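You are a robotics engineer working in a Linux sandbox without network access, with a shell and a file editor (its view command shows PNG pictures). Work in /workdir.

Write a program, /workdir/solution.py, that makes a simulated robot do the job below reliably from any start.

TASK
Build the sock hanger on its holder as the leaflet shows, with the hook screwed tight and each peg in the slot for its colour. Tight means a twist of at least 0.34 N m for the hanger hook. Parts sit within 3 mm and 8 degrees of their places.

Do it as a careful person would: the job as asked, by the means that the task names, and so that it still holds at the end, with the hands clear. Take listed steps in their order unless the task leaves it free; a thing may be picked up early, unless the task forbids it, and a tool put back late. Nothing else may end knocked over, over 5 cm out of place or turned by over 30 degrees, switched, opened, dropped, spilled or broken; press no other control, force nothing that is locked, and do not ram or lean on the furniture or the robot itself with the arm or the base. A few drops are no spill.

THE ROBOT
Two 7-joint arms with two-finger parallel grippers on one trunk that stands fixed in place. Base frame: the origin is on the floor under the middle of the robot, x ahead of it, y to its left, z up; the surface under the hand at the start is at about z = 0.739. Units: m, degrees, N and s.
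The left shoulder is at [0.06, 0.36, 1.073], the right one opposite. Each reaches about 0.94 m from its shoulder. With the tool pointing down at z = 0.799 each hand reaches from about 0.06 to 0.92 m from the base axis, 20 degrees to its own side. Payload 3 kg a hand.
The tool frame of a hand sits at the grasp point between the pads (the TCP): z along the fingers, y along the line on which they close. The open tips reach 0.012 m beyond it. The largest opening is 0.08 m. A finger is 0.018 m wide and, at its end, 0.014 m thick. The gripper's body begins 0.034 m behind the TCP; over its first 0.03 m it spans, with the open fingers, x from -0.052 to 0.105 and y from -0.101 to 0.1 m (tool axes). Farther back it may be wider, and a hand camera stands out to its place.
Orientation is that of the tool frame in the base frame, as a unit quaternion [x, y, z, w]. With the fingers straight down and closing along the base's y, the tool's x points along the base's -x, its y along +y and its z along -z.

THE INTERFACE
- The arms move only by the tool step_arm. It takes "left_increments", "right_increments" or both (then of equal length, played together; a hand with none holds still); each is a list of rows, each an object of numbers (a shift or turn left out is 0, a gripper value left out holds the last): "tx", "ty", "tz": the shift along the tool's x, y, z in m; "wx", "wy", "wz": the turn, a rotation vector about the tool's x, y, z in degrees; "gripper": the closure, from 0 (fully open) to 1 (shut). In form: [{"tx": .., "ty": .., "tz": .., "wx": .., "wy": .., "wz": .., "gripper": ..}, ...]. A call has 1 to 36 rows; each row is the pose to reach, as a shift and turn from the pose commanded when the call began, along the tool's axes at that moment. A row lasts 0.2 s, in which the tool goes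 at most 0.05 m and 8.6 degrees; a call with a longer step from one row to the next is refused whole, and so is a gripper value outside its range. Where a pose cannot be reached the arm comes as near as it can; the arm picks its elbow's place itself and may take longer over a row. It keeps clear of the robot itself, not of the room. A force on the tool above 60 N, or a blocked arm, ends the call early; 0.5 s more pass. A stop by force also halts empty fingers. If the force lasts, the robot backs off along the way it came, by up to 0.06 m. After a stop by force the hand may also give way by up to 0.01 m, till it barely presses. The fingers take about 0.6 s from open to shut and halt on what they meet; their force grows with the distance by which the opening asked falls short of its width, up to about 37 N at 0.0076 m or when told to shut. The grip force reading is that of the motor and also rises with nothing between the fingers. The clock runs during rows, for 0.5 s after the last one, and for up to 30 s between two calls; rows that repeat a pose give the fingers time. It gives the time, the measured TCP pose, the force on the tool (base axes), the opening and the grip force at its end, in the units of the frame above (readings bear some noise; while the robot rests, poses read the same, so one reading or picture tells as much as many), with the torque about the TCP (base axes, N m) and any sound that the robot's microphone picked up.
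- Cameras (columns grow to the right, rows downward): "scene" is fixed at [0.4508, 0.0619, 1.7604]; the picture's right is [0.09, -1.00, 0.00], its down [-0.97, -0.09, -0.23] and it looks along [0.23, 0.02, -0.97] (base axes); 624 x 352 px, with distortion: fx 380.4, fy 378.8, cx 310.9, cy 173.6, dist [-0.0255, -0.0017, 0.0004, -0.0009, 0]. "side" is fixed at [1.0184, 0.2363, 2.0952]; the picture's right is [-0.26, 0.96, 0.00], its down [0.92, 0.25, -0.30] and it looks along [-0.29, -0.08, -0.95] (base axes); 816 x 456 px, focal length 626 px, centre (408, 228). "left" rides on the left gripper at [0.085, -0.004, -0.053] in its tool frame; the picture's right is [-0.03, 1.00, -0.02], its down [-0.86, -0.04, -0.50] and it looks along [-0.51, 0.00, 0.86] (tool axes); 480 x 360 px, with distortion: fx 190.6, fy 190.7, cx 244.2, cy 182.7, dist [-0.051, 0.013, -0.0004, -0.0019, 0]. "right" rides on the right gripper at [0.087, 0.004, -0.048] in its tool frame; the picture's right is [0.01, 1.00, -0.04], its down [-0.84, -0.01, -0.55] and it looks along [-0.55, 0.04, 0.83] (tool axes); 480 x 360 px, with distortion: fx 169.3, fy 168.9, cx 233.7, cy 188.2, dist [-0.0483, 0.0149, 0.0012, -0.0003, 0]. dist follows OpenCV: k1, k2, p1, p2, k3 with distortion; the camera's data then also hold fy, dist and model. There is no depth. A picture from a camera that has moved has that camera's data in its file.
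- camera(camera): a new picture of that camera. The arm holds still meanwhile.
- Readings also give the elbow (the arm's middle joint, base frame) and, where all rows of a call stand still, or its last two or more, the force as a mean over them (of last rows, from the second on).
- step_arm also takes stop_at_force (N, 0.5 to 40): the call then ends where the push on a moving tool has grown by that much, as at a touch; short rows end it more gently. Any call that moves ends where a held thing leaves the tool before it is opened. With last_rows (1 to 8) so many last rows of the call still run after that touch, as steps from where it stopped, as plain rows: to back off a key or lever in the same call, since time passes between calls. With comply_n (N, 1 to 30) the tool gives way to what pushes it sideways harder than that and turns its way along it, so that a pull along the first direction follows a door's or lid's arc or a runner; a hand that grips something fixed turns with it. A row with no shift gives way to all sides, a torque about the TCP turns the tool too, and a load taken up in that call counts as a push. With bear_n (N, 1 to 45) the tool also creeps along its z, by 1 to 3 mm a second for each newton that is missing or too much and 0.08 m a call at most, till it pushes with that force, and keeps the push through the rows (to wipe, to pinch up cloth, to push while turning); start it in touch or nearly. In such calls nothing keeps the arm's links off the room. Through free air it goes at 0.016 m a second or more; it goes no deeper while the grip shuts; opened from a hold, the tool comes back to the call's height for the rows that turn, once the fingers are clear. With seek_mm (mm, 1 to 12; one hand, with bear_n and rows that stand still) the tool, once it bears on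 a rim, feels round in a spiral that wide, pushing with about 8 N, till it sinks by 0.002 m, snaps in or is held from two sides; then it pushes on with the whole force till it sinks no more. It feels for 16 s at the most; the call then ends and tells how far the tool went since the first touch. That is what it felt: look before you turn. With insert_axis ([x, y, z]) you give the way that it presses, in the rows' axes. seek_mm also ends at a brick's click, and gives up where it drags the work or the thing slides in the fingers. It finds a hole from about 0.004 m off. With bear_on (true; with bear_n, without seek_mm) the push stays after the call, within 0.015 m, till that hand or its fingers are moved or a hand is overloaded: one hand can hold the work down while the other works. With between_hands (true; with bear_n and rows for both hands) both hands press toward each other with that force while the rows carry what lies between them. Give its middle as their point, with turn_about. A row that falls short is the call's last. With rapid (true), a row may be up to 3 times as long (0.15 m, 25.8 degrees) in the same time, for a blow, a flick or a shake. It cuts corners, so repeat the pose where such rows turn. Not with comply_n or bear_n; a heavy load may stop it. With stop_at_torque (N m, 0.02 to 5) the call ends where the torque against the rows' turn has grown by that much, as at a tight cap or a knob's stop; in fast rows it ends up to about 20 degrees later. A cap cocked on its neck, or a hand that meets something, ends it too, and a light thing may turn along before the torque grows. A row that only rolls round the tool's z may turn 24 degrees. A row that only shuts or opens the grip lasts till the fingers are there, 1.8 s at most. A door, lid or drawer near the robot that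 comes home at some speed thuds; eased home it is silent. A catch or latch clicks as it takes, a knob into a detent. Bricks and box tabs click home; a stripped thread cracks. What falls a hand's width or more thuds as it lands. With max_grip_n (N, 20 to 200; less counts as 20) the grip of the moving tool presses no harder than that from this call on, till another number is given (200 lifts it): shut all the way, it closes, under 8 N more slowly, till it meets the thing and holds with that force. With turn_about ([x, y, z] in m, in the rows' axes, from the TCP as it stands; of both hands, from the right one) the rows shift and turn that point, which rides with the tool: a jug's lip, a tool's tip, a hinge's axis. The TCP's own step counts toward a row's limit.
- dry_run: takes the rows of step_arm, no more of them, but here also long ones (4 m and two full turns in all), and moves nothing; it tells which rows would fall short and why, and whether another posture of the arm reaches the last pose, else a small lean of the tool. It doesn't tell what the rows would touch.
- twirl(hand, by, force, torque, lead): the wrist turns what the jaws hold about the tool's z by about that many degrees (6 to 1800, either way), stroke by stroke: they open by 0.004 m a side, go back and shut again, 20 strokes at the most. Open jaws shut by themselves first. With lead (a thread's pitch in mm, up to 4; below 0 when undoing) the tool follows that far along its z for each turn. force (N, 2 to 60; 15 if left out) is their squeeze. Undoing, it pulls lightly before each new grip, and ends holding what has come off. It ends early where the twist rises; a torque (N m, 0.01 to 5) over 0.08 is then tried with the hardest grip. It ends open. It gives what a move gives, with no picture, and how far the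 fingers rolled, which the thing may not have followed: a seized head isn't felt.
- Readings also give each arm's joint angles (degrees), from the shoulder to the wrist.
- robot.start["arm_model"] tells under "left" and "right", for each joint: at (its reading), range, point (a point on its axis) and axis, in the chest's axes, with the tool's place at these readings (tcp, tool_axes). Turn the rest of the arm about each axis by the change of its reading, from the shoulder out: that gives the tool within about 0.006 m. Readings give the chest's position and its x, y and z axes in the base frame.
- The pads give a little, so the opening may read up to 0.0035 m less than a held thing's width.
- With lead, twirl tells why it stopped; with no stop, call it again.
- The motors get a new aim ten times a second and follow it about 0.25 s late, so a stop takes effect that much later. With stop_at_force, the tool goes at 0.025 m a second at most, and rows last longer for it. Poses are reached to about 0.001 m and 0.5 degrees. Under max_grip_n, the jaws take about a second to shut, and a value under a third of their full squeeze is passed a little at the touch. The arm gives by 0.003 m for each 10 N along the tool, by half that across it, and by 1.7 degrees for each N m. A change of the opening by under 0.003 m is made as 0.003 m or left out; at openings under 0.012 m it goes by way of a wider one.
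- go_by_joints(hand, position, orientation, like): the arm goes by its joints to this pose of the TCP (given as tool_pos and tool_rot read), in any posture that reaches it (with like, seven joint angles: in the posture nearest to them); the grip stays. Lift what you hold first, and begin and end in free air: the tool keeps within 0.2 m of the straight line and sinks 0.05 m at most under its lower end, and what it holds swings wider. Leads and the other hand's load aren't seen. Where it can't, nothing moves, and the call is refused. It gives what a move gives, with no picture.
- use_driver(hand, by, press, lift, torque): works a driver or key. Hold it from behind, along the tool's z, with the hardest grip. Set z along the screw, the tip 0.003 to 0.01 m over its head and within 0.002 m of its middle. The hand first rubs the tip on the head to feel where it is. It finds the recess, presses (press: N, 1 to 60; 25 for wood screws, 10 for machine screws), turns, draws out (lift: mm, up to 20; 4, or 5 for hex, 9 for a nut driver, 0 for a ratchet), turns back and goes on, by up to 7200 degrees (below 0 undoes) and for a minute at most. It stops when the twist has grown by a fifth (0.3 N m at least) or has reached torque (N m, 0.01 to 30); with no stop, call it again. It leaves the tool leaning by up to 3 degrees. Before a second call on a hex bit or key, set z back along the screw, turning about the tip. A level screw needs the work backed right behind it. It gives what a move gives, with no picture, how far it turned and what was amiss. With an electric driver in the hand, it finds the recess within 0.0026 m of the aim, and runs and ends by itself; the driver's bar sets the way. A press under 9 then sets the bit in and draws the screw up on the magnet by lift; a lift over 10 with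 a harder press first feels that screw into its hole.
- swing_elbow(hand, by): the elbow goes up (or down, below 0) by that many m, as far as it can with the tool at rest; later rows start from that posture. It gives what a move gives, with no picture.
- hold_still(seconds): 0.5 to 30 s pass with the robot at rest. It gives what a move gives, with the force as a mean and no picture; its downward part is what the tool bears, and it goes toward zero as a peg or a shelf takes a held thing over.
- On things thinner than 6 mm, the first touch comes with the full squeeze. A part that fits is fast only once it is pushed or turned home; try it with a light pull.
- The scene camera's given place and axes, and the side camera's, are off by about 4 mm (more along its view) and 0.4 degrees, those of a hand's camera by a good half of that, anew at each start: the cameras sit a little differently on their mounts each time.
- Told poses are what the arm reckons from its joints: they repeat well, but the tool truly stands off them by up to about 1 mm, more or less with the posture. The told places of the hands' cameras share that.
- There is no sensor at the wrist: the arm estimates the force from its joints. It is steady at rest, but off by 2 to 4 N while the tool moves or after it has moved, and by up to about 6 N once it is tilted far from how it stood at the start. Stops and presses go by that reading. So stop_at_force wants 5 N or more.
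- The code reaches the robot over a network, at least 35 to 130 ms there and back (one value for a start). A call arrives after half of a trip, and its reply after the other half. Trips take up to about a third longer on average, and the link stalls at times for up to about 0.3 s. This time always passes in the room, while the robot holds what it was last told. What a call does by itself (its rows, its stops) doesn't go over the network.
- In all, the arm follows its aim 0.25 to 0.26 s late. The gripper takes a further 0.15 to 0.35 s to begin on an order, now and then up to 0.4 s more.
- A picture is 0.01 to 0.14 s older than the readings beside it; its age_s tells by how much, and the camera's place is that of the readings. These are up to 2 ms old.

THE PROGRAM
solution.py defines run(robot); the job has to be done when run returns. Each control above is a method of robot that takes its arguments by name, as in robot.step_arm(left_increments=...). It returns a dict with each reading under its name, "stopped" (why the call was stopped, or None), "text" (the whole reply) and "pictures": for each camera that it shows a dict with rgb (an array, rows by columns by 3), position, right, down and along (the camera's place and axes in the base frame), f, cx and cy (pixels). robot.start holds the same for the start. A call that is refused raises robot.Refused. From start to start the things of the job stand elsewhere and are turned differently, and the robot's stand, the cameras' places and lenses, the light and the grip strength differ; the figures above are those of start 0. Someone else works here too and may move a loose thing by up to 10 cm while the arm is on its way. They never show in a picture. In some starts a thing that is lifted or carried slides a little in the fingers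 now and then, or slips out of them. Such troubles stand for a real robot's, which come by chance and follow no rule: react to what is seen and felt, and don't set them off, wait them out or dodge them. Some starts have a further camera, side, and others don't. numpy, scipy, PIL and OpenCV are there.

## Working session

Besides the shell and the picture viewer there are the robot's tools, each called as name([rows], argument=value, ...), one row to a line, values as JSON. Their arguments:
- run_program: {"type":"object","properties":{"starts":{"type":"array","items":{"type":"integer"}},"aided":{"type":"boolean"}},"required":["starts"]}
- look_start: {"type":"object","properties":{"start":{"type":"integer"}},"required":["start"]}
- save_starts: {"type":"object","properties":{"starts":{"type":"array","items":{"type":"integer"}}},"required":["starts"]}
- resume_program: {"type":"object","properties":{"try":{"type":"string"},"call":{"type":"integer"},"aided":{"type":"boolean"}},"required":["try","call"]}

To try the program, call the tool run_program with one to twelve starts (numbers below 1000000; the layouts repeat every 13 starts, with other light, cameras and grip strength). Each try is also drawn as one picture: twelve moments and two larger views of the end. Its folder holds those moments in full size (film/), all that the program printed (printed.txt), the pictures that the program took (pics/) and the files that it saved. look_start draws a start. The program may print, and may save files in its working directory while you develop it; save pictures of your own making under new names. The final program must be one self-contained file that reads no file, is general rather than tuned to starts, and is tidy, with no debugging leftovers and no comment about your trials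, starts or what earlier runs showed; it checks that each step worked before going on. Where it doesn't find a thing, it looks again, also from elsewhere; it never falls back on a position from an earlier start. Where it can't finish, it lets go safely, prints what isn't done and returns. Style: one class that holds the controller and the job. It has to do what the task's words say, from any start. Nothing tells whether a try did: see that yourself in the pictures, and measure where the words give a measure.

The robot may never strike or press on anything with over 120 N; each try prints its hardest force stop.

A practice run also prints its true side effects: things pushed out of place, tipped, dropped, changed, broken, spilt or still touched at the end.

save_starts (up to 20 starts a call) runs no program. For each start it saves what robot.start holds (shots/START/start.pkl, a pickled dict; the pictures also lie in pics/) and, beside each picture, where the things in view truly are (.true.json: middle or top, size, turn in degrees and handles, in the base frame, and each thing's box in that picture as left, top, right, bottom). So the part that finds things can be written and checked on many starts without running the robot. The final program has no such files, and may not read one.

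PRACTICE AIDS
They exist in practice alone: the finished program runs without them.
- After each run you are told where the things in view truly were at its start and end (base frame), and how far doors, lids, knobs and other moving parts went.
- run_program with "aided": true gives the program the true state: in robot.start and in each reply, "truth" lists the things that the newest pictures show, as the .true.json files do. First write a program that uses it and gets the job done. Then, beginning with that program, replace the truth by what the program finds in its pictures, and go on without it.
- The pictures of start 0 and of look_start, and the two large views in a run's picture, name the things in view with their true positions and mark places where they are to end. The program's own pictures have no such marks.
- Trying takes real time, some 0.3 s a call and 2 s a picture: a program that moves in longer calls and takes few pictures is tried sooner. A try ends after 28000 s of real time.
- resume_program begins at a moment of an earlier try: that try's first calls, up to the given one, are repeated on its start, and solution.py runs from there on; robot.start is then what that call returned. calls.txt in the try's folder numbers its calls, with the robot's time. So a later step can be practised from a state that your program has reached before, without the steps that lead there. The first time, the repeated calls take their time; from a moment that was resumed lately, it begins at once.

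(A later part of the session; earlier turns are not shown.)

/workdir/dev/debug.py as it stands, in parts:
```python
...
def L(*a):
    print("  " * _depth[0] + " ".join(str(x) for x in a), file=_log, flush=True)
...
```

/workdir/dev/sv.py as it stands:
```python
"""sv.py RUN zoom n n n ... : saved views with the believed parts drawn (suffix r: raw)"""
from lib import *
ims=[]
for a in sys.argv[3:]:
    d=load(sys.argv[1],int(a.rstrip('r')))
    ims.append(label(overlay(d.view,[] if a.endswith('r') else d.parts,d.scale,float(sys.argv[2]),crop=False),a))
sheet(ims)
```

```bash
cd /workdir/dev && rm -f ../tmp/a.png && OMP_NUM_THREADS=1 python sv.py 020_start7 1 45 46 47 48 49 50; cd ..; cat src/p3_vision.py
```

```text
# ---------------------------------------------------------------------------- pictures

def make_view(picture, hand=None, tool=None, opening=0.0, mount=None, balance=1.0):
    """A picture with its camera; mount holds the correction that all views of a camera share."""
    u, _, vt = np.linalg.svd(np.array([picture["right"], picture["down"], picture["along"]]).T)
    told = shift(picture["position"])
    told[:3, :3] = u @ vt
    rgb = np.asarray(picture["rgb"])
    return Record(rgb=rgb, told=told, hand=hand, tool=tool, opening=opening, balance=balance,
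                  mount=np.eye(4) if mount is None else mount,
                  focal=np.array([picture["f"], picture.get("fy", picture["f"])]),
                  centre=np.array([picture["cx"], picture["cy"]]) - PIXEL_OFFSET,
                  distortion=np.array(picture.get("dist", np.zeros(5)), float))


def camera_of(view):
    return view.told @ view.mount


def project(view, points):
    """Pixels of points, and whether they fall within the picture."""
    local = apply(inverse(camera_of(view)), points)
    depth = np.maximum(local[..., 2], 1e-4)
    x, y = (local[..., 0] / depth).clip(-9, 9), (local[..., 1] / depth).clip(-9, 9)
    k1, k2, p1, p2, k3 = view.distortion
    r2 = np.minimum(x * x + y * y, 5.0)
    gain = 1 + r2 * (k1 + r2 * (k2 + r2 * k3))
    pixels = np.stack([x * gain + 2 * p1 * x * y + p2 * (r2 + 2 * x * x),
                       y * gain + 2 * p2 * x * y + p1 * (r2 + 2 * y * y)], -1) * view.focal + view.centre
    limit = np.array(view.rgb.shape[1::-1]) - 4
    return pixels, (r2 < 4.0) & (pixels > 3).all(-1) & (pixels < limit).all(-1)


def rays_of(view, pixels):
    normal = (np.reshape(pixels, (-1, 1, 2)) - view.centre) / view.focal
    normal = cv2.undistortPoints(normal, np.eye(3), view.distortion).reshape(-1, 2)
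    return unit(np.c_[normal, np.ones(len(normal))] @ camera_of(view)[:3, :3].T)


def on_level(view, pixels, height):
    """Where the pixels' sight lines meet a level plane."""
    eye, rays = camera_of(view)[:3, 3], rays_of(view, pixels)
    return eye + rays * ((height - eye[2]) / np.minimum(rays[:, 2:], -1e-3))


def sample(image, pixels):
    pixels = np.asarray(pixels, np.float32)
    grid = pixels.reshape(-1, pixels.shape[-2], 2)
    values = cv2.remap(image, grid, None, cv2.INTER_LINEAR, borderMode=cv2.BORDER_REPLICATE)
    return values.reshape(pixels.shape[:-1] + image.shape[2:])


def in_sight(view, points, parts, scale):
    """Which points the picture shows, hidden neither by the fingers nor by the parts."""
    eye = camera_of(view)[:3, 3]
    seen = project(view, points)[1]
    if view.tool is not None:
        into = inverse(view.tool)
        body = [[(-0.03, -0.11, -0.1), (0.018, 0.11, -0.032)]]
        boxes = np.vstack([grown(finger_boxes(view.opening), 2 * MM), body])
        seen &= ~hidden_by(boxes, (), apply(into, eye), apply(into, points))
    for part in parts:
        shape, into = model(part.kind), inverse(part.pose)
        origin, local = apply(into, eye) / scale, apply(into, points) / scale
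        rays = local - origin
        nearest = (-rays @ origin / (rays ** 2).sum(1)).clip(0, 1)
        near = seen & (np.linalg.norm(origin + nearest[:, None] * rays, axis=1) < shape.reach)
        if near.any():
            seen[near] = ~hidden_by(grown(shape.boxes, -MM), shape.cylinders + MM * np.array([-1, 1, -1]),
                                    origin, local[near])
    return seen


def best_views(views, place, parts, scale):
    """The three views that show most of the ground round a place, from nearby and from above."""
    points = place + 0.035 * np.array(list(product(range(-2, 3), range(-2, 3), [0])))
    merits = []
    for view in views:
        toward = camera_of(view)[:3, 3] - place
        merits.append(in_sight(view, points, parts, scale).mean() ** 3 * toward[2] / (toward @ toward))
    return [views[n] for n in np.argsort(merits)[::-1][:3] if merits[n] >= 0.1 * max(merits)]


def outline(part, view, scale, others=()):
    """The part's edges that a view should show: points, tangents and their sample numbers."""
    shape = model(part.kind)
    eye = apply(inverse(part.pose), camera_of(view)[:3, 3]) / scale
    toward = eye - shape.points
    span = np.linalg.norm(toward, axis=1)
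    sideways = unit(np.cross(shape.tangents, toward))
    across = np.cross(sideways, shape.tangents)
    facing = np.c_[(shape.normals_a * across).sum(1), (shape.normals_b * across).sum(1)]
    outward = shape.normals_a + shape.normals_b
    is_round, is_crease = ~outward.any(1), (facing > 0).all(1)
    sideways[(sideways * outward).sum(1) < 0] *= -1
    points = shape.points + shape.radii[:, None] * np.where(is_crease[:, None], unit(outward), sideways)
    face_pixels = (facing * shape.widths).min(1) * view.focal[0] / span
    keep = np.where(is_crease, (face_pixels > 3.0) & (shape.radii < 1.5 * MM), is_round | (facing > 0).any(1))
    keep &= np.abs((shape.tangents * toward).sum(1)) < 0.97 * span
    numbers = np.flatnonzero(keep)
    points = apply(part.pose, scale * points[numbers])
    seen = in_sight(view, points, [part] + [p for p in others if p is not part], scale)
    return points[seen], shape.tangents[numbers[seen]] @ part.pose[:3, :3].T, numbers[seen]


def find_edges(view, points, tangents, reach):
    """Searches across each model edge for the picture's edge.

    Gives the offsets in pixels, the edges' strengths and how a point's offset changes as it moves.
    """
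    pixels = project(view, points)[0]
    slopes = np.stack([project(view, points + 1e-4 * axis)[0] - pixels for axis in (X, Y, Z)], -1) / 1e-4
    along = unit(np.einsum("nij,nj->ni", slopes, tangents))
    across = along[:, ::-1] * (1, -1)
    steps = np.arange(-reach - 1.5, reach + 1.6, 0.5)
    line = pixels[:, None] + steps[:, None] * across[:, None]
    image, blur = view.rgb.astype(np.float32), max(1.0, reach / 3)
    profile = np.mean([sample(image, line + side * along[:, None]) for side in (-1.5, -0.5, 0.5, 1.5)], 0)
    change = np.linalg.norm(ndimage.gaussian_filter1d(profile, blur, axis=1, order=1, mode="nearest"), axis=-1)
    change = (change * 24 / np.sqrt(profile.mean((1, 2)) + 44)[:, None])[:, 2:-2]
    before, here, after = change[:, :-2], change[:, 1:-1], change[:, 2:]
    steps = steps[3:-3]
    merit = here * ((here >= before) & (here > after)) * np.exp(-(steps / reach) ** 2)
    best = np.arange(len(points)), merit.argmax(1)
    bend = np.minimum(before[best] - 2 * here[best] + after[best], -1e-6)
    offsets = steps[best[1]] + (0.25 * (before[best] - after[best]) / bend).clip(-0.5, 0.5)
    return offsets, here[best] * (merit[best] > 0), np.einsum("ni,nij->nj", across, slopes)


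def edge_weights(offsets, strengths, tolerance):
    return ((strengths - 2) / 8).clip(0, 1) / (1 + (offsets / tolerance) ** 2) ** 2


def fit(body, views, scale, freedom, reaches=(4, 3, 2, 2), others=(), frame=None, calibrate=False):
    """Moves parts, as one rigid body, so that their edges match the pictures.

    freedom holds the expected errors along (mm) and about (degrees) the axes of frame. With
    calibrate, the scale and the camera's mount are fitted too. Gives the share of the edges
    that were found in place, their number, and the scale.
    """
    frame = shift(middle_of(body[0], scale)) if frame is None else frame
    mounts = list({id(view.mount): view.mount for view in views}.values())
    sigmas = [MM * np.array(freedom[:3]), np.radians(freedom[3:]), [0.03]]
    sigmas += [[3 * MM] * 3 + [0.005] * 3] * len(mounts) + [[0.25 * MM] * 3 + [0.0005] * 3] * len(views)
    stiffness = 1 / np.maximum(np.concatenate(sigmas if calibrate else sigmas[:2]), 1e-7) ** 2
    total = np.zeros(len(stiffness))
    for number, mount in enumerate(mounts if calibrate else ()):
        total[7 + 6 * number:][:6] = np.r_[mount[:3, 3], np.radians(rotation_of(mount))]
    found = expected = 0
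    for reach in reaches:
        normal, right, found, expected = np.diag(stiffness), -stiffness * total, 0, 0
        for (number, view), part in product(enumerate(views), body):
            points, tangents, _ = outline(part, view, scale, [*body, *others])
            if len(points) < 4:
                continue
            offsets, strengths, slopes = find_edges(view, points, tangents, reach)
            rows = np.zeros((len(points), len(total)))
            rows[:, :6] = motion_slopes(frame, points, slopes)
            if calibrate:
                shared = 7 + 6 * [mount is view.mount for mount in mounts].index(True)
                own = 7 + 6 * (len(mounts) + number)
                rows[:, 6] = (slopes * (points - part.pose[:3, 3])).sum(1)
                rows[:, shared:shared + 6] = rows[:, own:own + 6] = -motion_slopes(camera_of(view), points, slopes)
                offsets = offsets - rows[:, own:own + 6] @ total[own:own + 6]
            weights = edge_weights(offsets, strengths, reach / 2.5) * 2
            normal += rows.T @ (rows * weights[:, None])
            right += rows.T @ (weights * offsets)
            found += np.sum((np.abs(offsets) < 0.9) & (strengths > 3))
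            expected += len(points)
        step = np.linalg.solve(normal, right)
        total += step
        motion = frame @ small_motion(step[:6]) @ inverse(frame)
        frame = frame @ shift(step[:3])
        for part in body:
            part.pose = motion @ part.pose
        if calibrate:
            scale *= 1 + step[6]
            for number, mount in enumerate(mounts):
                mount[:] = mount @ small_motion(step[7 + 6 * number:][:6])
    return Record(share=found / max(expected, 1), count=found, scale=scale)


def small_motion(step):
    return shift(step[:3]) @ turn(np.degrees(step[3:]))


def motion_slopes(frame, points, slopes):
    return np.c_[slopes @ frame[:3, :3], np.cross(points - frame[:3, 3], slopes) @ frame[:3, :3]]
```

View /workdir/tmp/a.png

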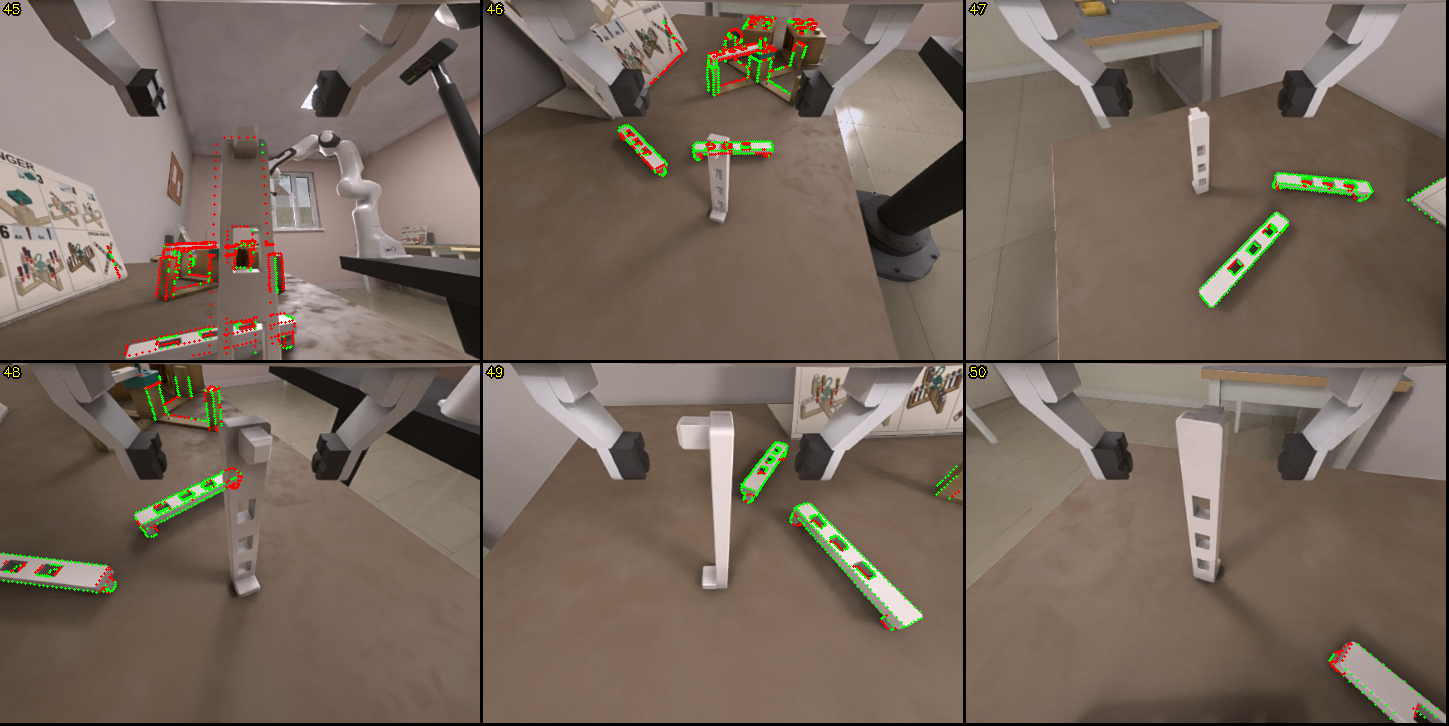

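```bash
cd /workdir && dev/ln 020_start3 1108 1250 175 | grep -v "look_at\|travel left\|travel right" | sed 's/ q \[[^]]*\]//' | head -90
```

```text
 PIC 77 right
 held peg 0.92 n65 /1 d [ 0.2 -0. -0.3] [-0.4 0.1 0. ] (788.4 8.1 920.7|y136.7 t0.3) TRUE d[ 0.8 0.9 -2.2] y137.0 t0
 refit arm 0.91 n247 /8 d [-1.4 -1.7 -0. ] [ 0. 0. -0.4] (779.9 13.5 802.2|y-43.5 t0.0) TRUE d[ 0.1 0.5 -1.8] y-44.0 t0
 #506 r 2r [786.8 6.6 937. ] F [1.7, -0.2, -0.4] Tz 0.03 w17.9/42 t904 
 =aim (786.8 6.6 854.7|y-103.6 t159.6) 
 #507 r 12r {'saf': 7} [786.9 6.1 882.1] F [-0.2, -1.0, 0.8] Tz 0.09 w17.9/42 t907 
 #508 r 5r {'saf': 30} [787.7 7.2 865.1] F [-2.4, 0.0, 9.4] Tz 0.11 w17.9/42 t908 
 #509 r 12r {'saf': 11.0} [787.3 6.9 865. ] F [0.3, 0.1, 0.4] Tz 0.04 w17.9/42 t910 STOP r6 force
 =press 0.01031 
 =insert True 
 =deliver True 
 #510 r 1r g28 [786.1 6.4 864.9] F [0.2, -0.4, 0.9] Tz 0.05 w28.0/0 t911 
 #511 r 4r [786.4 6.5 909.6] F [0.4, -1.8, -1.9] Tz 0.08 w28.0/0 t912 
 PIC 78 right
 height_in_place peg/blue(787.7 7.1 848.7|y136.4 t0.4) blue peg of arm 4 view78
 refit arm 0.88 n232 /8 d [-0.3 0.6 -0. ] [0. 0. 0.] (779.6 14.1 802.2|y-43.5 t0.0) TRUE d[ 0.4 -0.1 -1.8] y-43.0 t0
 refit peg 0.82 n74 /8 d [-0.9 0.4 -0. ] [ 0.5 0.5 -179.9] (786.7 7.4 848.7|y-43.5 t0.0) TRUE d[ 0.3 0.6 -1.1] y136.0 t0
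 =height_in_place 0.02327 
 push_home peg/blue(786.7 7.4 848.7|y-43.5 t0.0) blue peg of arm 4
 #513 r 2r g0 [785.3 4.2 893. ] F [1.4, 1.0, 0.3] Tz -0.02 w0.0/33 t914 
 #514 r 9r {'saf': 40} [788.8 2.9 868.7] F [-4.2, -4.6, 23.5] Tz -0.13 w0.0/33 t916 
 #515 r 18r {'saf': 12.666666666666668} [787.5 3.9 862.1] F [0.9, -1.5, 1.8] Tz -0.25 w0.0/32 t918 STOP r5 force
 =press 0.01417 
 #516 r 3r [784.8 4. 891.4] F [1.2, 0.1, -1.6] Tz -0.16 w0.0/33 t919 
 #517 r 11r g80 [775.8 7.8 912.6] F [0.4, -1.0, -0.5] Tz 0.07 w80.1/0 t922 
 PIC 79 right
 height_in_place peg/blue(786.7 7.4 848.7|y-43.5 t0.0) blue peg of arm 4 view79
 refit arm 0.84 n207 /8 d [3. 2.9 0. ] [0. 0. 2.2] (782.7 17.0 802.2|y-41.3 t0.0) TRUE d[-0.7 -0. -1.8] y-41.0 t0
 refit peg 0.41 n34 /8 d [0. 0. 0.] [0. 0. 0.] (786.7 7.4 848.7|y-43.5 t0.0) TRUE d[ 3.3 5.6 -10.1] y139.0 t8
 #519 r 10r g80 [774.5 -15.9 893.1] F [-1.0, 0.0, -0.7] Tz 0.02 w80.1/0 t926 
 PIC 80 right
 height_in_place peg/blue(786.7 7.4 848.7|y-43.5 t0.0) blue peg of arm 4 view80
 refit arm 0.87 n227 /8 d [-0.9 -0.6 -0. ] [ 0. 0. -0.1] (781.7 16.4 802.2|y-41.5 t0.0) TRUE d[ 0.3 0.6 -1.8] y-41.0 t0
 refit peg 0.42 n38 /8 d [0. 0. 0.] [0. 0. 0.] (786.7 7.4 848.7|y-43.5 t0.0) TRUE d[ 3.3 5.6 -10.1] y139.0 t8
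 #521 r 18r [ 549.9 -660.2 1060.2] F [-1.6, -0.8, -1.0] Tz 0.03 w80.1/0 t930 
 #522 l 20r g80 [782.1 18.4 913.1] F [-3.1, -0.2, -1.0] Tz 0.01 w80.1/0 t935 
 PIC 81 left
 height_in_place peg/blue(786.7 7.4 848.7|y-43.5 t0.0) blue peg of arm 4 view81
 refit arm 0.86 n159 /8 d [0.5 1.7 0. ] [-0. -0. 0.1] (782.2 18.1 802.2|y-41.4 t0.0) TRUE d[-0.2 -1.1 -1.8] y-41.0 t0
 refit peg 0.52 n31 /8 d [0. 0. 0.] [0. 0. 0.] (786.7 7.4 848.7|y-43.5 t0.0) TRUE d[ 3.3 5.6 -10.1] y139.0 t8
 =sits False cpu2.3
 search peg/blue(786.7 7.4 848.7|y-43.5 t0.0)
 #524 l 4r g80 [763.5 67.8 941.6] F [1.8, 0.3, 1.4] Tz -0.1 w80.1/0 t937 
 PIC 82 left
 #526 l 17r [ 551.9 660.1 1061.9] F [-1.0, -2.3, 0.3] Tz -0.13 w80.1/0 t941 
 #527 r 16r g80 [749.3 -93.6 912. ] F [-0.2, -1.5, -1.9] Tz -0.02 w80.1/0 t945 
 PIC 83 right
 #529 r 18r g80 [773.3 -2.6 936.7] F [-0.1, -1.1, -0.6] Tz -0.1 w80.1/0 t950 
 PIC 84 right
 #531 r 20r g80 [763.7 5.8 933.7] F [-0.9, -0.9, -1.8] Tz 0.04 w80.1/0 t954 
 #532 r 9r g80 [759.8 8.2 918.4] F [0.5, -0.8, 0.2] Tz -0.03 w80.1/0 t957 
 PIC 85 right
 #534 r 9r g80 [779.4 -20.2 919.4] F [-0.5, 0.1, -2.2] Tz -0.06 w80.1/0 t959 
 PIC 86 right
 take_note peg/blue(788.9 7.9 839.2|y-47.7 t8.3) view86
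 height_in_place peg/blue(789.6 11.6 839.2|y-41.4 t0.0) blue peg of arm 4 view86
 refit arm 0.76 n262 /8 d [-0.3 -1.4 -0. ] [ 0. 0. -0.1] (781.9 16.7 802.2|y-41.5 t0.0) TRUE d[ 0.1 0.3 -1.8] y-41.0 t0
 refit peg 0.62 n55 /8 d [ 0.1 -0.1 -2.3] [ 0. 0. -0.] (789.3 10.1 836.9|y-41.5 t0.0) TRUE d[0.7 2.9 1.7] y139.0 t8
 =height_in_place 0.01142 
 push_home peg/blue(789.3 10.1 836.9|y-41.5 t0.0) blue peg of arm 4
 #536 r 10r g0 [786. 9.9 892.8] F [-0.5, -1.7, 0.5] Tz 0.02 w0.0/29 t965 
 #537 r 9r {'saf': 40} [787. 10.3 862.9] F [-3.2, -2.8, 14.3] Tz 0.09 w0.0/28 t968 
 #538 r 15r {'saf': 12.666666666666668} [786. 11.8 857.7] F [-2.3, -0.4, 2.2] Tz 0.04 w0.0/29 t970 STOP r8 force
 =press 0.00977 
 #539 r 3r [786.9 7.6 892.4] F [0.3, -1.0, -2.4] Tz -0.04 w0.0/29 t971 
 #540 r 2r g80 [779.4 8.8 913.6] F [-1.6, -1.7, -2.5] Tz -0.03 w79.8/0 t972 
 PIC 87 right
 height_in_place peg/blue(789.3 10.1 836.9|y-41.5 t0.0) blue peg of arm 4 view87
 refit arm 0.71 n235 /8 d [ 0.9 1.1 -0. ] [0. 0. 0.4] (782.8 17.7 802.2|y-41.1 t0.0) TRUE d[ 0.2 -0.7 -1.8] y-41.0 t0
 refit peg 0.47 n38 /8 d [0. 0. 0.] [-0. -0. 0.] (790.3 11.2 836.9|y-41.1 t0.0) TRUE d[ 2.7 -0.2 -3.3] y139.0 t7
 #542 r 10r g80 [775. -15.5 893.8] F [-1.0, -1.5, 0.6] Tz 0.08 w79.8/0 t976 
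 PIC 88 right
 height_in_place peg/blue(790.3 11.2 836.9|y-41.1 t0.0) blue peg of arm 4 view88
 refit arm 0.71 n249 /8 d [-0.7 -0.4 0. ] [-0. -0. 0.1] (782.1 17.3 802.2|y-41.0 t0.0) TRUE d[ 0.9 -0.3 -1.8] y-41.0 t0
 refit peg 0.53 n46 /8 d [0. 0. 0.] [-0. 0. -0.] (789.6 10.8 836.9|y-41.0 t0.0) TRUE d[ 3.4 0.2 -3.3] y139.0 t7
 #544 r 18r [ 550.7 -660.3 1060.6] F [-1.0, -0.7, -1.3] Tz 0.06 w79.8/0 t981 
 #545 l 20r g80 [782.1 17.9 914.8] F [-0.6, 1.4, 1.6] Tz -0.26 w80.1/0 t986 
 PIC 89 left
 height_in_place peg/blue(789.6 10.8 836.9|y-41.0 t0.0) blue peg of arm 4 view89
 refit arm 0.71 n167 /8 d [0.4 0.7 0. ] [-0. -0. -0.1] (782.5 18.0 802.2|y-41.1 t0.0) TRUE d[ 0.5 -1. -1.8] y-41.0 t0
 refit peg 0.40 n23 /8 d [0. 0. 0.] [-0. 0. -0.] (790.0 11.5 836.9|y-41.1 t0.0) TRUE d[ 3. -0.5 -3.3] y139.0 t7
 =sits False cpu2.7
 =take_note None cpu2.7
 =search True cpu6.0
 =next_move move[1.6 right peg/blue(780.6 -229.4 812.9|y58.6 t0.0) grip(0.0 0.0 13.6|y-165.0 t180.0) end(652.9 138.9 825.4|y-44.6 t0.0) final=blue peg of arm 2] cpu5.2
```

```bash
cd /workdir && for r in runs/01[5-9]_* runs/020_*; do echo -n "$(basename $r): "; grep "'stop_at_force': 30" $r/log.txt | sed 's/.* F \[[^,]*,[^,]*, \([^]]*\)\].*/\1/' | tr '\n' ' '; echo; done | grep -v ": $"; dev/ln 020_start8 836 935 150 | grep "look_at\|search\|PIC\|DROP\|take_note" | tr '\n' ';' | cut -c1-1500; echo; dev/ln 020_start8 1020 1100 190 | sed 's/ q \[[^]]*\]//' | grep -v "travel left"
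```

```text
015_start13: 12.1 10.3 13.8 8.3 9.9 14.5 11.4 13.1 7.6 11.3 21.2 13.1 
020_start10: 12.8 6.8 13.2 11.7 9.5 16.4 10.8 13.5 14.3 12.4 13.8 10.1 
020_start3: 15.7 11.8 12.5 13.5 9.4 16.5 21.7 25.2 12.4 12.5 17.2 21.5 
020_start8: 10.7 14.3 12.1 
020_start9: 12.2 13.2 10.0 9.4 10.6 11.2 14.2 16.5 8.8 10.7 12.7 11.7 
 search peg/yellow(673.9 -35.4 911.4|y104.3 t0.2); look_at [ 0.6739 -0.0354 0.749 ] 0.3 -70; PIC 62 left; look_at [ 0.6739 -0.0354 0.749 ] 0.3 70; PIC 63 left; look_at [ 0.676 -0.04 0.832] 0.16 -110; PIC 64 left; look_at [ 0.676 -0.04 0.832] 0.16 0; PIC 65 left; look_at [ 0.676 -0.04 0.832] 0.16 110; PIC 66 left; PIC 67 right; PIC 68 right; PIC 69 left; PIC 70 left; PIC 71 left; look_at [ 0.676 -0.034 0.832] 0.16 -110; PIC 72 left; look_at [ 0.676 -0.034 0.832] 0.16 0; PIC 73 left; look_at [ 0.676 -0.034 0.832] 0.16 110; PIC 74 left; PIC 75 right; PIC 76 right; PIC 77 left;

 #413 l 19r g80 [645.3 5.4 898.2] F [1.6, -0.7, -1.7] Tz -0.03 w79.4/0 t796 
 PIC 86 left
 refit peg 0.97 n93 /1 d [-0.2 0.6 0.2] [ 0.8 -0.2 0.3] (646.2 0.6 832.5|y9.8 t89.2) TRUE d[ 0.8 0.3 -1.1] y10.0 t89
 #415 l 1r g30 [645.1 5.2 898. ] F [0.9, -0.4, -1.0] Tz -0.03 w30.2/0 t798 
 #416 l 1r [644.8 5.1 878.7] F [1.0, 0.9, 0.0] Tz 0.06 w30.2/0 t799 
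 #417 l 9r {'saf': 9} [644.2 6.1 838.1] F [1.0, -0.7, -0.1] Tz 0.1 w30.2/0 t801 
 #418 l 1r g0 [644.2 6.1 838.2] F [1.4, -1.5, 0.4] Tz 0.1 w17.6/35 t802 
 #419 l 3r [645.2 5.5 863.5] F [0.6, 1.1, -0.4] Tz 0.05 w17.6/35 t803 
 #420 l 19r [637.3 424.7 793.9] F [1.6, -0.3, 0.0] Tz 0.05 w17.6/35 t808 
 =aim (637.7 424.7 764.3|y39.1 t174.8) 
 #421 l 6r {'saf': 7} [638. 424.5 769. ] F [0.3, -1.2, -0.4] Tz 0.02 w17.6/35 t810 
 #422 l 6r {'saf': 7.166666666666667} [639. 424.1 765.6] F [0.1, -1.8, -1.3] Tz -0.02 w17.6/36 t811 STOP r5 force
 =press 0.001274 
 =insert True 
 =deliver True 
 #423 l 1r g30 [638.1 424.8 765.3] F [0.5, -0.3, -1.1] Tz 0.05 w30.6/0 t812 
 #424 l 4r [638.1 425.1 810.3] F [0.7, -1.3, -1.7] Tz -0.03 w30.6/0 t813 
 =next_move move[19.2 left peg/yellow(633.8 421.2 758.6|y-50.7 t89.9) grip(-2.1 -7.7 5.2|y-105.0 t130.0) end(649.8 -130.9 839.5|y-76.0 t0.0) final=station] cpu2.6
 #425 l 20r g80 [637.2 424.3 824.5] F [-0.4, -0.9, -2.4] Tz -0.09 w79.8/0 t821 
 #426 l 3r g80 [637.9 425.5 826.7] F [1.9, -1.0, -2.5] Tz -0.25 w79.8/0 t822 
 PIC 87 left
 refit peg 0.90 n78 /1 d [ 0.1 -1.2 0.3] [ 0.1 -1.4 0.9] (633.9 420.0 758.8|y-49.6 t88.8) TRUE d[-0.7 0.5 -2.2] y-50.0 t85
 #428 l 1r g30 [637.8 425.3 826.5] F [1.5, -1.4, -2.7] Tz -0.21 w29.6/0 t824 
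 #429 l 1r [637.1 422.9 806.8] F [1.9, -1.4, -0.3] Tz -0.18 w29.6/0 t824 
 #430 l 8r {'saf': 9} [637.7 423. 767. ] F [0.0, -0.6, -2.5] Tz -0.05 w29.6/0 t826 
 #431 l 1r g0 [637.6 423.2 766.9] F [-1.3, -0.1, -1.8] Tz 0.05 w17.6/35 t828 
 #432 l 3r [637.1 423.7 791.6] F [-0.6, -1.8, -2.4] Tz -0.14 w17.6/35 t829 
 #433 l 20r [ 640.8 -131.4 925.5] F [1.1, 1.4, -0.3] Tz 0.21 w17.6/34 t834 
 #434 l 1r [ 640.9 -131. 924.4] F [2.3, 1.6, -0.4] Tz 0.25 w17.6/35 t834 
 PIC 88 left
 held peg 0.83 n48 /1 d [1.5 0.9 0.5] [ 0. -0.3 -0. ] (650.4 -130.2 919.7|y-76.1 t0.4) TRUE d[ 0.4 0.2 -0.4] y-89.0 t4
 refit rack 0.78 n178 /1 d [-1. -0.3 -0. ] [-0. 0. 0.3] (660.3 -83.8 749.0|y104.3 t0.0) 
 #436 l 2r [ 639.2 -132.3 923.5] F [2.4, 1.7, -0.8] Tz 0.11 w17.6/35 t835 
 =aim (639.5 -132.0 844.3|y179.4 t130.3) 
 #437 l 11r {'saf': 7} [ 639.5 -131.6 902.1] F [0.5, 0.8, -0.3] Tz 0.11 w17.6/35 t837 STOP r7 force
 =insert False 
 #438 l 7r [ 639.2 -131.7 981.3] F [2.6, 1.2, 1.3] Tz 0.12 w17.6/34 t839 
 #439 l 2r [ 638.8 -132.6 923.3] F [1.5, -0.8, 0.9] Tz 0.26 w17.6/35 t840 
 PIC 89 left
 held peg 0.89 n51 /1 d [ 0.2 -0.2 0.3] [ 0. 1.2 -0. ] (648.6 -132.1 918.9|y-76.0 t1.1) TRUE d[ 0. -0.1 -0.6] y-89.0 t3
 refit rack 0.84 n195 /1 d [ 0.2 -0. -0. ] [-0. 0. -0.1] (660.5 -83.8 749.0|y104.1 t0.0) 
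 #441 l 2r [ 639.6 -132.2 922.7] F [2.5, 0.8, 0.0] Tz 0.18 w17.6/35 t841 
 =aim (639.3 -131.8 843.8|y179.3 t129.1) 
 #442 l 11r {'saf': 7} [ 639.3 -132.2 901.9] F [0.6, 1.1, 1.0] Tz 0.21 w17.6/34 t843 STOP r6 force
 =insert False 
 #443 l 7r [ 639.7 -132.2 981.5] F [1.1, 0.5, 0.5] Tz 0.14 w17.6/36 t845 grep: runs/016_start21/log.txt: No such file or directory
```

```bash
cd /workdir/dev && rm -f ../tmp/a.png && OMP_NUM_THREADS=1 python sv.py 020_start8 1 64r 65r 66r 88 89 81; cd ..; sed -n '/def peg_/,/^def [a-oq-z]/p' src/p2_shapes.py | head -5; grep -n "def \|peg" src/p2_shapes.py
```

```text
def peg_model(s):
    """The origin is under the head; the flat body hangs below, wide along x."""
    edges = cylinder_edges(s.head, 0, s.head_height)
    profile = np.array([(s.neck_width, s.neck_thickness, 0), (s.neck_width, s.neck_thickness, s.neck),
                        (s.legs_width, s.legs_thickness, s.legs), (s.jaws_width, s.legs_thickness, s.jaws),
6:def straight_edge(start, end, normals, widths, radius=0.0, trim=2.0, spacing=3.0):
17:def box_edges(low, high, bevel=0.0, corner=0.0, spacing=3.0):
29:def hole_edges(centre, length, width, depth, facing=1):
38:def round_outline(start, end, radius, trim=1.5):
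43:def cylinder_edges(diameter, bottom, top, bevel=0.8):
53:def block(length, width, bottom, top, x=0.0, y=0.0):
57:def holder_model(s):
72:def hub_model(s):
81:def arm_model(s):
101:def rack_model(s):
108:def peg_model(s):
113:                        (s.peg_tip, s.legs_thickness, s.peg_length)])
119:    edges += [row for row in box_edges(*boxes[-1], spacing=2.0) if row[2] < 1 - s.peg_length]
123:def hook_model(s):
137:def leaflet_model(s):
147:def model(kind):
151:        "peg": peg_model, "hook": hook_model, "leaflet": leaflet_model}[kind](SIZE)
170:def rests(kind):
173:    for azimuth in {"hub": (0,), "arm": (90, 270, 0, 180), "hook": range(0, 360, 30), "peg": (0, 90)}[kind]:
190:def inner_points(kind):
200:def new_part(kind, pose, colour=None, carrier=None):
204:def is_upright(part):
208:def scaled(pose, scale):
212:def middle_of(part, scale):
216:def hidden_by(boxes, cylinders, eye, points):
231:def finger_boxes(opening):
241:def grown(boxes, margin):
```

View /workdir/tmp/a.png

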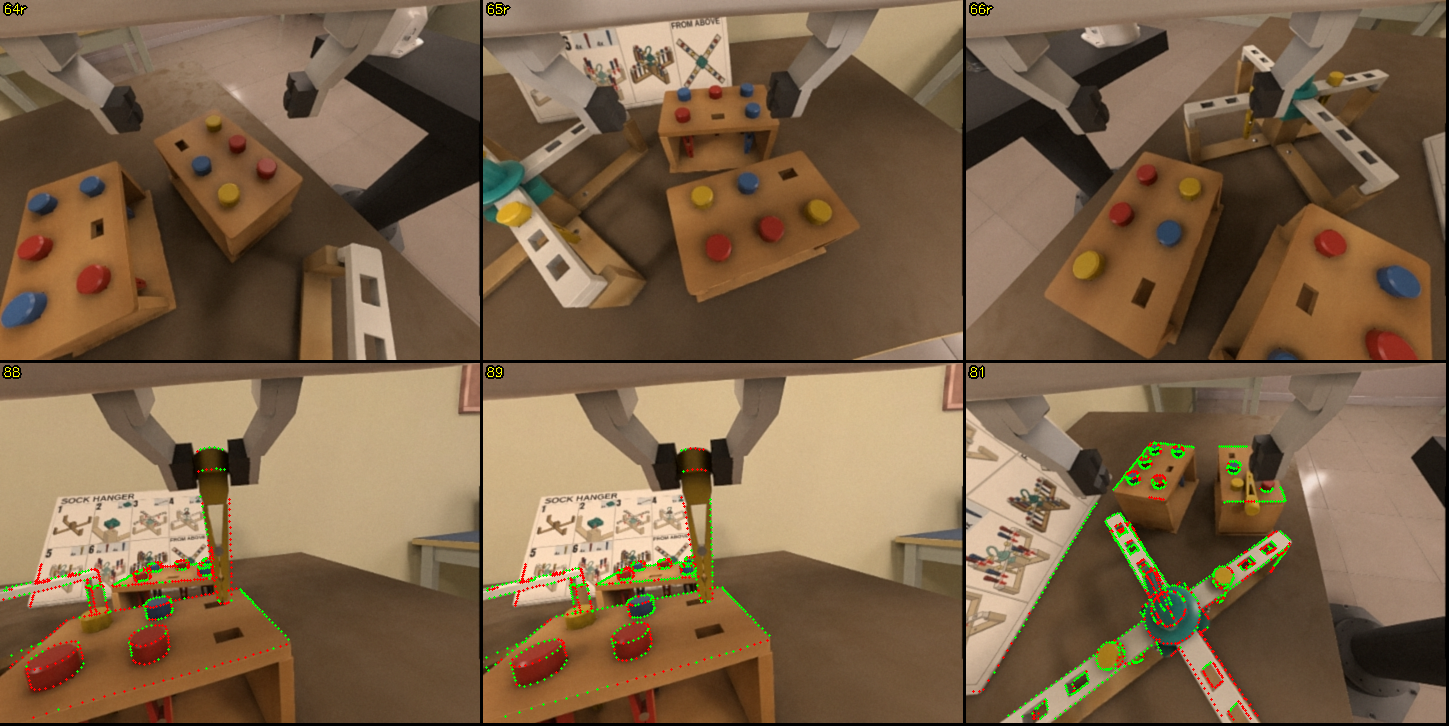

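```bash
cd /workdir && python - <<'EOF'
import glob,re
for f in sorted(glob.glob('runs/0*/log.txt')):
    n=0; out=[]; kind=''; lastdrop=-99; L=open(f).read().split('\n')
    for i,l in enumerate(L):
        s=l.strip()
        m=re.match(r'pick move\[[\d.]+ \w+ (\w+)',s)
        if m: kind=m[1]
        if s.startswith('=pick True'): n+=1
        if s.startswith('DROP'): lastdrop=i
        if 'left the tool' in s and i-lastdrop>3 and not any('DROP' in x for x in L[i:i+2]): out.append('%s#%d'%(kind,n))
    if n>0: print(f[5:-8],n,*out,end=' | ')
EOF
```

```text
008_start0 5 | 009_start0 8 peg#8 | 011_start0 7 | 011_start1 5 | 012_start0 4 | 013_start0 1 | 014_start0 6 | 015_start13 19 | 015_start14 5 | 015_start16 4 arm#4 | 015_start17 2 | 015_start18 7 hook#7 | 015_start19 4 | 015_start20 3 arm#3 | 015_start22 3 | 015_start23 3 | 015_start24 16 arm#13 arm#16 | 019_start14 4 | 019_start15 8 | 019_start19 8 | 019_start21 7 | 020_start1 7 | 020_start10 31 | 020_start2 1 | 020_start3 22 | 020_start5 11 | 020_start7 10 hub#2 | 020_start8 17 | 020_start9 25 | 
```

```bash
cd /workdir && sed -n '101,122p;146,244p' src/p2_shapes.py; cat dev/ed.py dev/lib.py
```

```text
def rack_model(s):
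    board = block(s.rack_length, s.rack_width, s.rack_top - s.rack_board, s.rack_top)
    edges = [row for row in box_edges(*board, 0.5, 3.0, 4.0) if row[2] > s.rack_top - 1]
    base = block(s.rack_length + 8, s.rack_width + 8, 0, 5)
    return edges, [base, block(s.rack_length, s.rack_width, 0, s.rack_top)], [], []


def peg_model(s):
    """The origin is under the head; the flat body hangs below, wide along x."""
    edges = cylinder_edges(s.head, 0, s.head_height)
    profile = np.array([(s.neck_width, s.neck_thickness, 0), (s.neck_width, s.neck_thickness, s.neck),
                        (s.legs_width, s.legs_thickness, s.legs), (s.jaws_width, s.legs_thickness, s.jaws),
                        (s.peg_tip, s.legs_thickness, s.peg_length)])
    for a, b in product((-1, 1), repeat=2):
        corners = profile * (a / 2, b / 2, -1)
        for start, end in zip(corners, corners[1:]):
            edges += straight_edge(start, end, (a * X, b * Y), (0, 0), trim=1.0)
    boxes = [block(width, thickness, -depth, 0) for width, thickness, depth in profile[1:]]
    edges += [row for row in box_edges(*boxes[-1], spacing=2.0) if row[2] < 1 - s.peg_length]
    return edges, boxes, [(s.head / 2, 0, s.head_height)], []


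@lru_cache(maxsize=None)
def model(kind):
    """Edge samples and solids (boxes, cylinders round z, beads) of a kind of part, unscaled."""
    edges, boxes, cylinders, beads = {
        "holder": holder_model, "hub": hub_model, "arm": arm_model, "rack": rack_model,
        "peg": peg_model, "hook": hook_model, "leaflet": leaflet_model}[kind](SIZE)
    edges, boxes = np.reshape(edges, (-1, 15)), MM * np.reshape(boxes, (-1, 2, 3))
    cylinders, beads = MM * np.reshape(cylinders, (-1, 3)), MM * np.reshape(beads, (-1, 4))
    circle = np.array([turn(Z, angle)[:3, 0] for angle in range(0, 360, 20)])
    ball = unit([p for p in product((-1, 0, 1), repeat=3) if any(p)])
    pieces = [np.array(list(product(*box.T))) for box in boxes]
    pieces += [np.vstack([radius * circle + z * Z for z in ends]) for radius, *ends in cylinders]
    pieces += [np.vstack([bead[:3] + bead[3] * ball for bead in beads[i:i + 3]])
               for i in range(0, len(beads) - 1, 2)]
    corners = np.vstack(pieces)
    return Record(points=MM * edges[:, :3], tangents=edges[:, 3:6], normals_a=edges[:, 6:9],
                  normals_b=edges[:, 9:12], radii=MM * edges[:, 12], widths=MM * edges[:, 13:],
                  boxes=boxes, cylinders=cylinders, beads=beads, corners=corners,
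                  piece_ends=np.cumsum([len(piece) for piece in pieces])[:-1],
                  middle=MM * np.array(MIDDLE.get(kind, (0, 0, 60))),
                  reach=np.linalg.norm(corners, axis=1).max())


@lru_cache(maxsize=None)
def rests(kind):
    """The poses, unscaled, in which a part can lie on the plane z = 0 with its middle over the origin."""
    shape, poses = model(kind), []
    for azimuth in {"hub": (0,), "arm": (90, 270, 0, 180), "hook": range(0, 360, 30), "peg": (0, 90)}[kind]:
        plane = np.array([turn(Z, azimuth)[:3, 0], Z])
        profile = (shape.corners - shape.middle) @ plane.T
        hull = cv2.convexHull(np.float32(profile / MM).round(2))[:, 0] * MM
        for a, b in zip(hull, np.roll(hull, -1, 0)):
            along = unit(b - a)
            foot = a - (a @ along) * along
            up = -unit(foot) @ plane
            stable = a @ along < -2 * MM and b @ along > 2 * MM and foot[0] > -0.1 * MM
            if stable and all(angle_between(up, pose[2, :3]) > 5 for pose in poses):
                axis = unit(np.cross(up, Z)) if abs(up[2]) < 0.9999 else X
                poses.append(shift(np.linalg.norm(foot) * Z) @ turn(axis, angle_between(up, Z))
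                             @ shift(-shape.middle))
    return poses


@lru_cache(maxsize=None)
def inner_points(kind):
    """Points that fill a part evenly, unscaled and from its middle."""
    shape = model(kind)
    points = np.random.default_rng(0).uniform(shape.corners.min(0), shape.corners.max(0), (3000, 1, 3))
    radius, bottom, top = shape.cylinders.T
    inside = ((points > shape.boxes[:, 0]) & (points < shape.boxes[:, 1])).all(-1).any(1)
    inside |= ((np.linalg.norm(points[..., :2], axis=-1) < radius) & (points[..., 2] > bottom) & (points[..., 2] < top)).any(1)
    return np.vstack([points[inside, 0][:80], shape.beads[:, :3], shape.beads[:, :3]]) - shape.middle


def new_part(kind, pose, colour=None, carrier=None):
    return Record(kind=kind, pose=pose, colour=colour, carrier=carrier)


def is_upright(part):
    return angle_between(part.pose[:3, 2], Z) < 2.5


def scaled(pose, scale):
    return shift(pose[:3, 3] * (scale - 1)) @ pose


def middle_of(part, scale):
    return apply(part.pose, scale * model(part.kind).middle)


def hidden_by(boxes, cylinders, eye, points):
    """Which of the sight lines from the eye to the points run through one of the solids."""
    rays = points - eye
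    rays = np.where(np.abs(rays) < 1e-9, 1e-9, rays)
    cuts = (boxes[None] - eye) / rays[:, None, None]
    enter, leave = cuts.min(2).max(-1), cuts.max(2).min(-1)
    hidden = ((enter < leave) & (enter < 1) & (leave > 0)).any(1)
    for radius, bottom, top in cylinders:
        cuts = np.sort((np.array([bottom, top]) - eye[2]) / rays[:, 2:], 1).clip(0, 1)
        nearest = (-rays[:, :2] @ eye[:2] / (rays[:, :2] ** 2).sum(1)).clip(cuts[:, 0], cuts[:, 1])
        inside = np.linalg.norm(eye[:2] + nearest[:, None] * rays[:, :2], axis=1) < radius
        hidden |= inside & (cuts[:, 0] < cuts[:, 1])
    return hidden


def finger_boxes(opening):
    """The two fingers in the tool frame."""
    boxes = []
    for side in (-1, 1):
        for half, inner, outer, back, front in ((9, 0, 14, -8, 11), (9.5, 3, 19, -20, -8), (11, 4, 26, -36, -20)):
            ys = sorted((side * (opening / MM / 2 + inner), side * (opening / MM / 2 + outer)))
            boxes.append([(-half, ys[0], back), (half, ys[1], front)])
    return MM * np.array(boxes)


def grown(boxes, margin):
    return boxes + margin * np.array([[-1], [1]])


def sub(f,a,b,n=1):
    f='/workdir/src/'+f if '/' not in f else f
    s=open(f).read(); assert a in s,('missing',a[:60]); assert n==0 or s.count(a)==n,('count',s.count(a),a[:60]); open(f,'w').write(s.replace(a,b))
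def between(f,a,b,new):
    f='/workdir/src/'+f if '/' not in f else f
    s=open(f).read(); i=s.index(a); j=s.index(b,i+1); open(f,'w').write(s[:i]+new+s[j:])
G,S,V,F,P,J='p1_geom.py p2_shapes.py p3_vision.py p4_find.py p5_plan.py p6_job.py'.split()
import glob,pickle,sys,os,json,time
sys.path.insert(0,'/workdir/dev')
for _f in sorted(glob.glob('/workdir/src/p*.py')): exec(compile(open(_f).read(),_f,'exec'))
np.set_printoptions(precision=4,suppress=True,linewidth=170)
def lview(f,mounts,opening=0.08):
    d=pickle.load(open(f,'rb')); r=d['r']
    st=pickle.load(open('/workdir/shots/%s/start.pkl'%f.split('_start')[1].split('/')[0],'rb'))
    v=make_view(d)
    for h in HANDS:
        if st['pictures'][h]['f']==d['f']:
            T=shift(st[h+'_tool_pos']); T[:3,:3]=Rotation.from_quat(st[h+'_tool_rot']).as_matrix()
            v=make_view(d,h,v.told@inverse(make_view(st['pictures'][h]).told)@T,opening,mounts.setdefault(h,np.eye(4)))
    v.r=r; v.name=f; return v
def overlay(v,parts,scale,zoom=3,crop=True,others=None,size=None):
    im=cv2.resize(v.rgb,None,fx=zoom,fy=zoom,interpolation=cv2.INTER_CUBIC); allp=[]
    for p in parts:
        P,T,_=outline(p,v,scale,parts if others is None else others)
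        if len(P)==0: continue
        o,s,_=find_edges(v,P,T,3); px=(project(v,P)[0]+0.5)*zoom-0.5; allp.append(px)
        for q,a,b in zip(px,o,s): cv2.circle(im,tuple(np.round(q).astype(int)),1,(0,255,0) if abs(a)<0.7 and b>3 else (255,0,0),-1)
    if crop and allp:
        px=np.vstack(allp); lo=np.maximum(px.min(0)-12*zoom,0).astype(int); hi=(px.max(0)+12*zoom).astype(int)
        im=im[lo[1]:hi[1],lo[0]:hi[0]]
    if size and max(im.shape[:2])>size: k=size/max(im.shape[:2]); im=cv2.resize(im,None,fx=k,fy=k,interpolation=cv2.INTER_AREA)
    return im[::-1,::-1].copy() if v.hand else im
def sheet(ims,f='/workdir/tmp/a.png',width=1600):
    rows=[[]]
    for i in ims:
        if rows[-1] and sum(j.shape[1]+3 for j in rows[-1])+i.shape[1]>width: rows.append([])
        rows[-1].append(i)
    rs=[]
    for r in rows:
        H=max(i.shape[0] for i in r); rs.append(np.hstack([np.pad(i,((0,H-i.shape[0]),(0,3),(0,0))) for i in r]))
    W=max(i.shape[1] for i in rs)
    cv2.imwrite(f,np.vstack([np.pad(i,((0,3),(0,W-i.shape[1]),(0,0))) for i in rs])[...,::-1])
def label(im,t):
    im=np.ascontiguousarray(im); cv2.putText(im,str(t),(3,13),0,0.42,(0,0,0),3); cv2.putText(im,str(t),(3,13),0,0.42,(255,255,0),1); return im
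def load(run,n):
    d=pickle.load(open(f'/workdir/runs/{run}/v{n:03d}.pkl','rb')); return Record(**d)
def survey_views(run,count=13):
    st=load(run,count+1).state
    V=[load(run,n).view for n in range(count)]
    for v in V: v.mount=st['mounts'][v.hand]; v.balance=st['balances'][v.hand]
    return V,Record(**st)
def builder(run,n=-1):
    if n<0: n+=len(glob.glob(f'/workdir/runs/{run}/v*.pkl'))
    d=load(run,n); b=HangerBuilder.__new__(HangerBuilder); b.__dict__.update(d.state); b.view=d.view; b.truth=d.truth; return b
def ps(p): return "(%.1f %.1f %.1f|y%.1f t%.1f)" % (*(p[:3, 3] * 1000), heading(p[:3, 0]), angle_between(p[:3, 2], Z))
```

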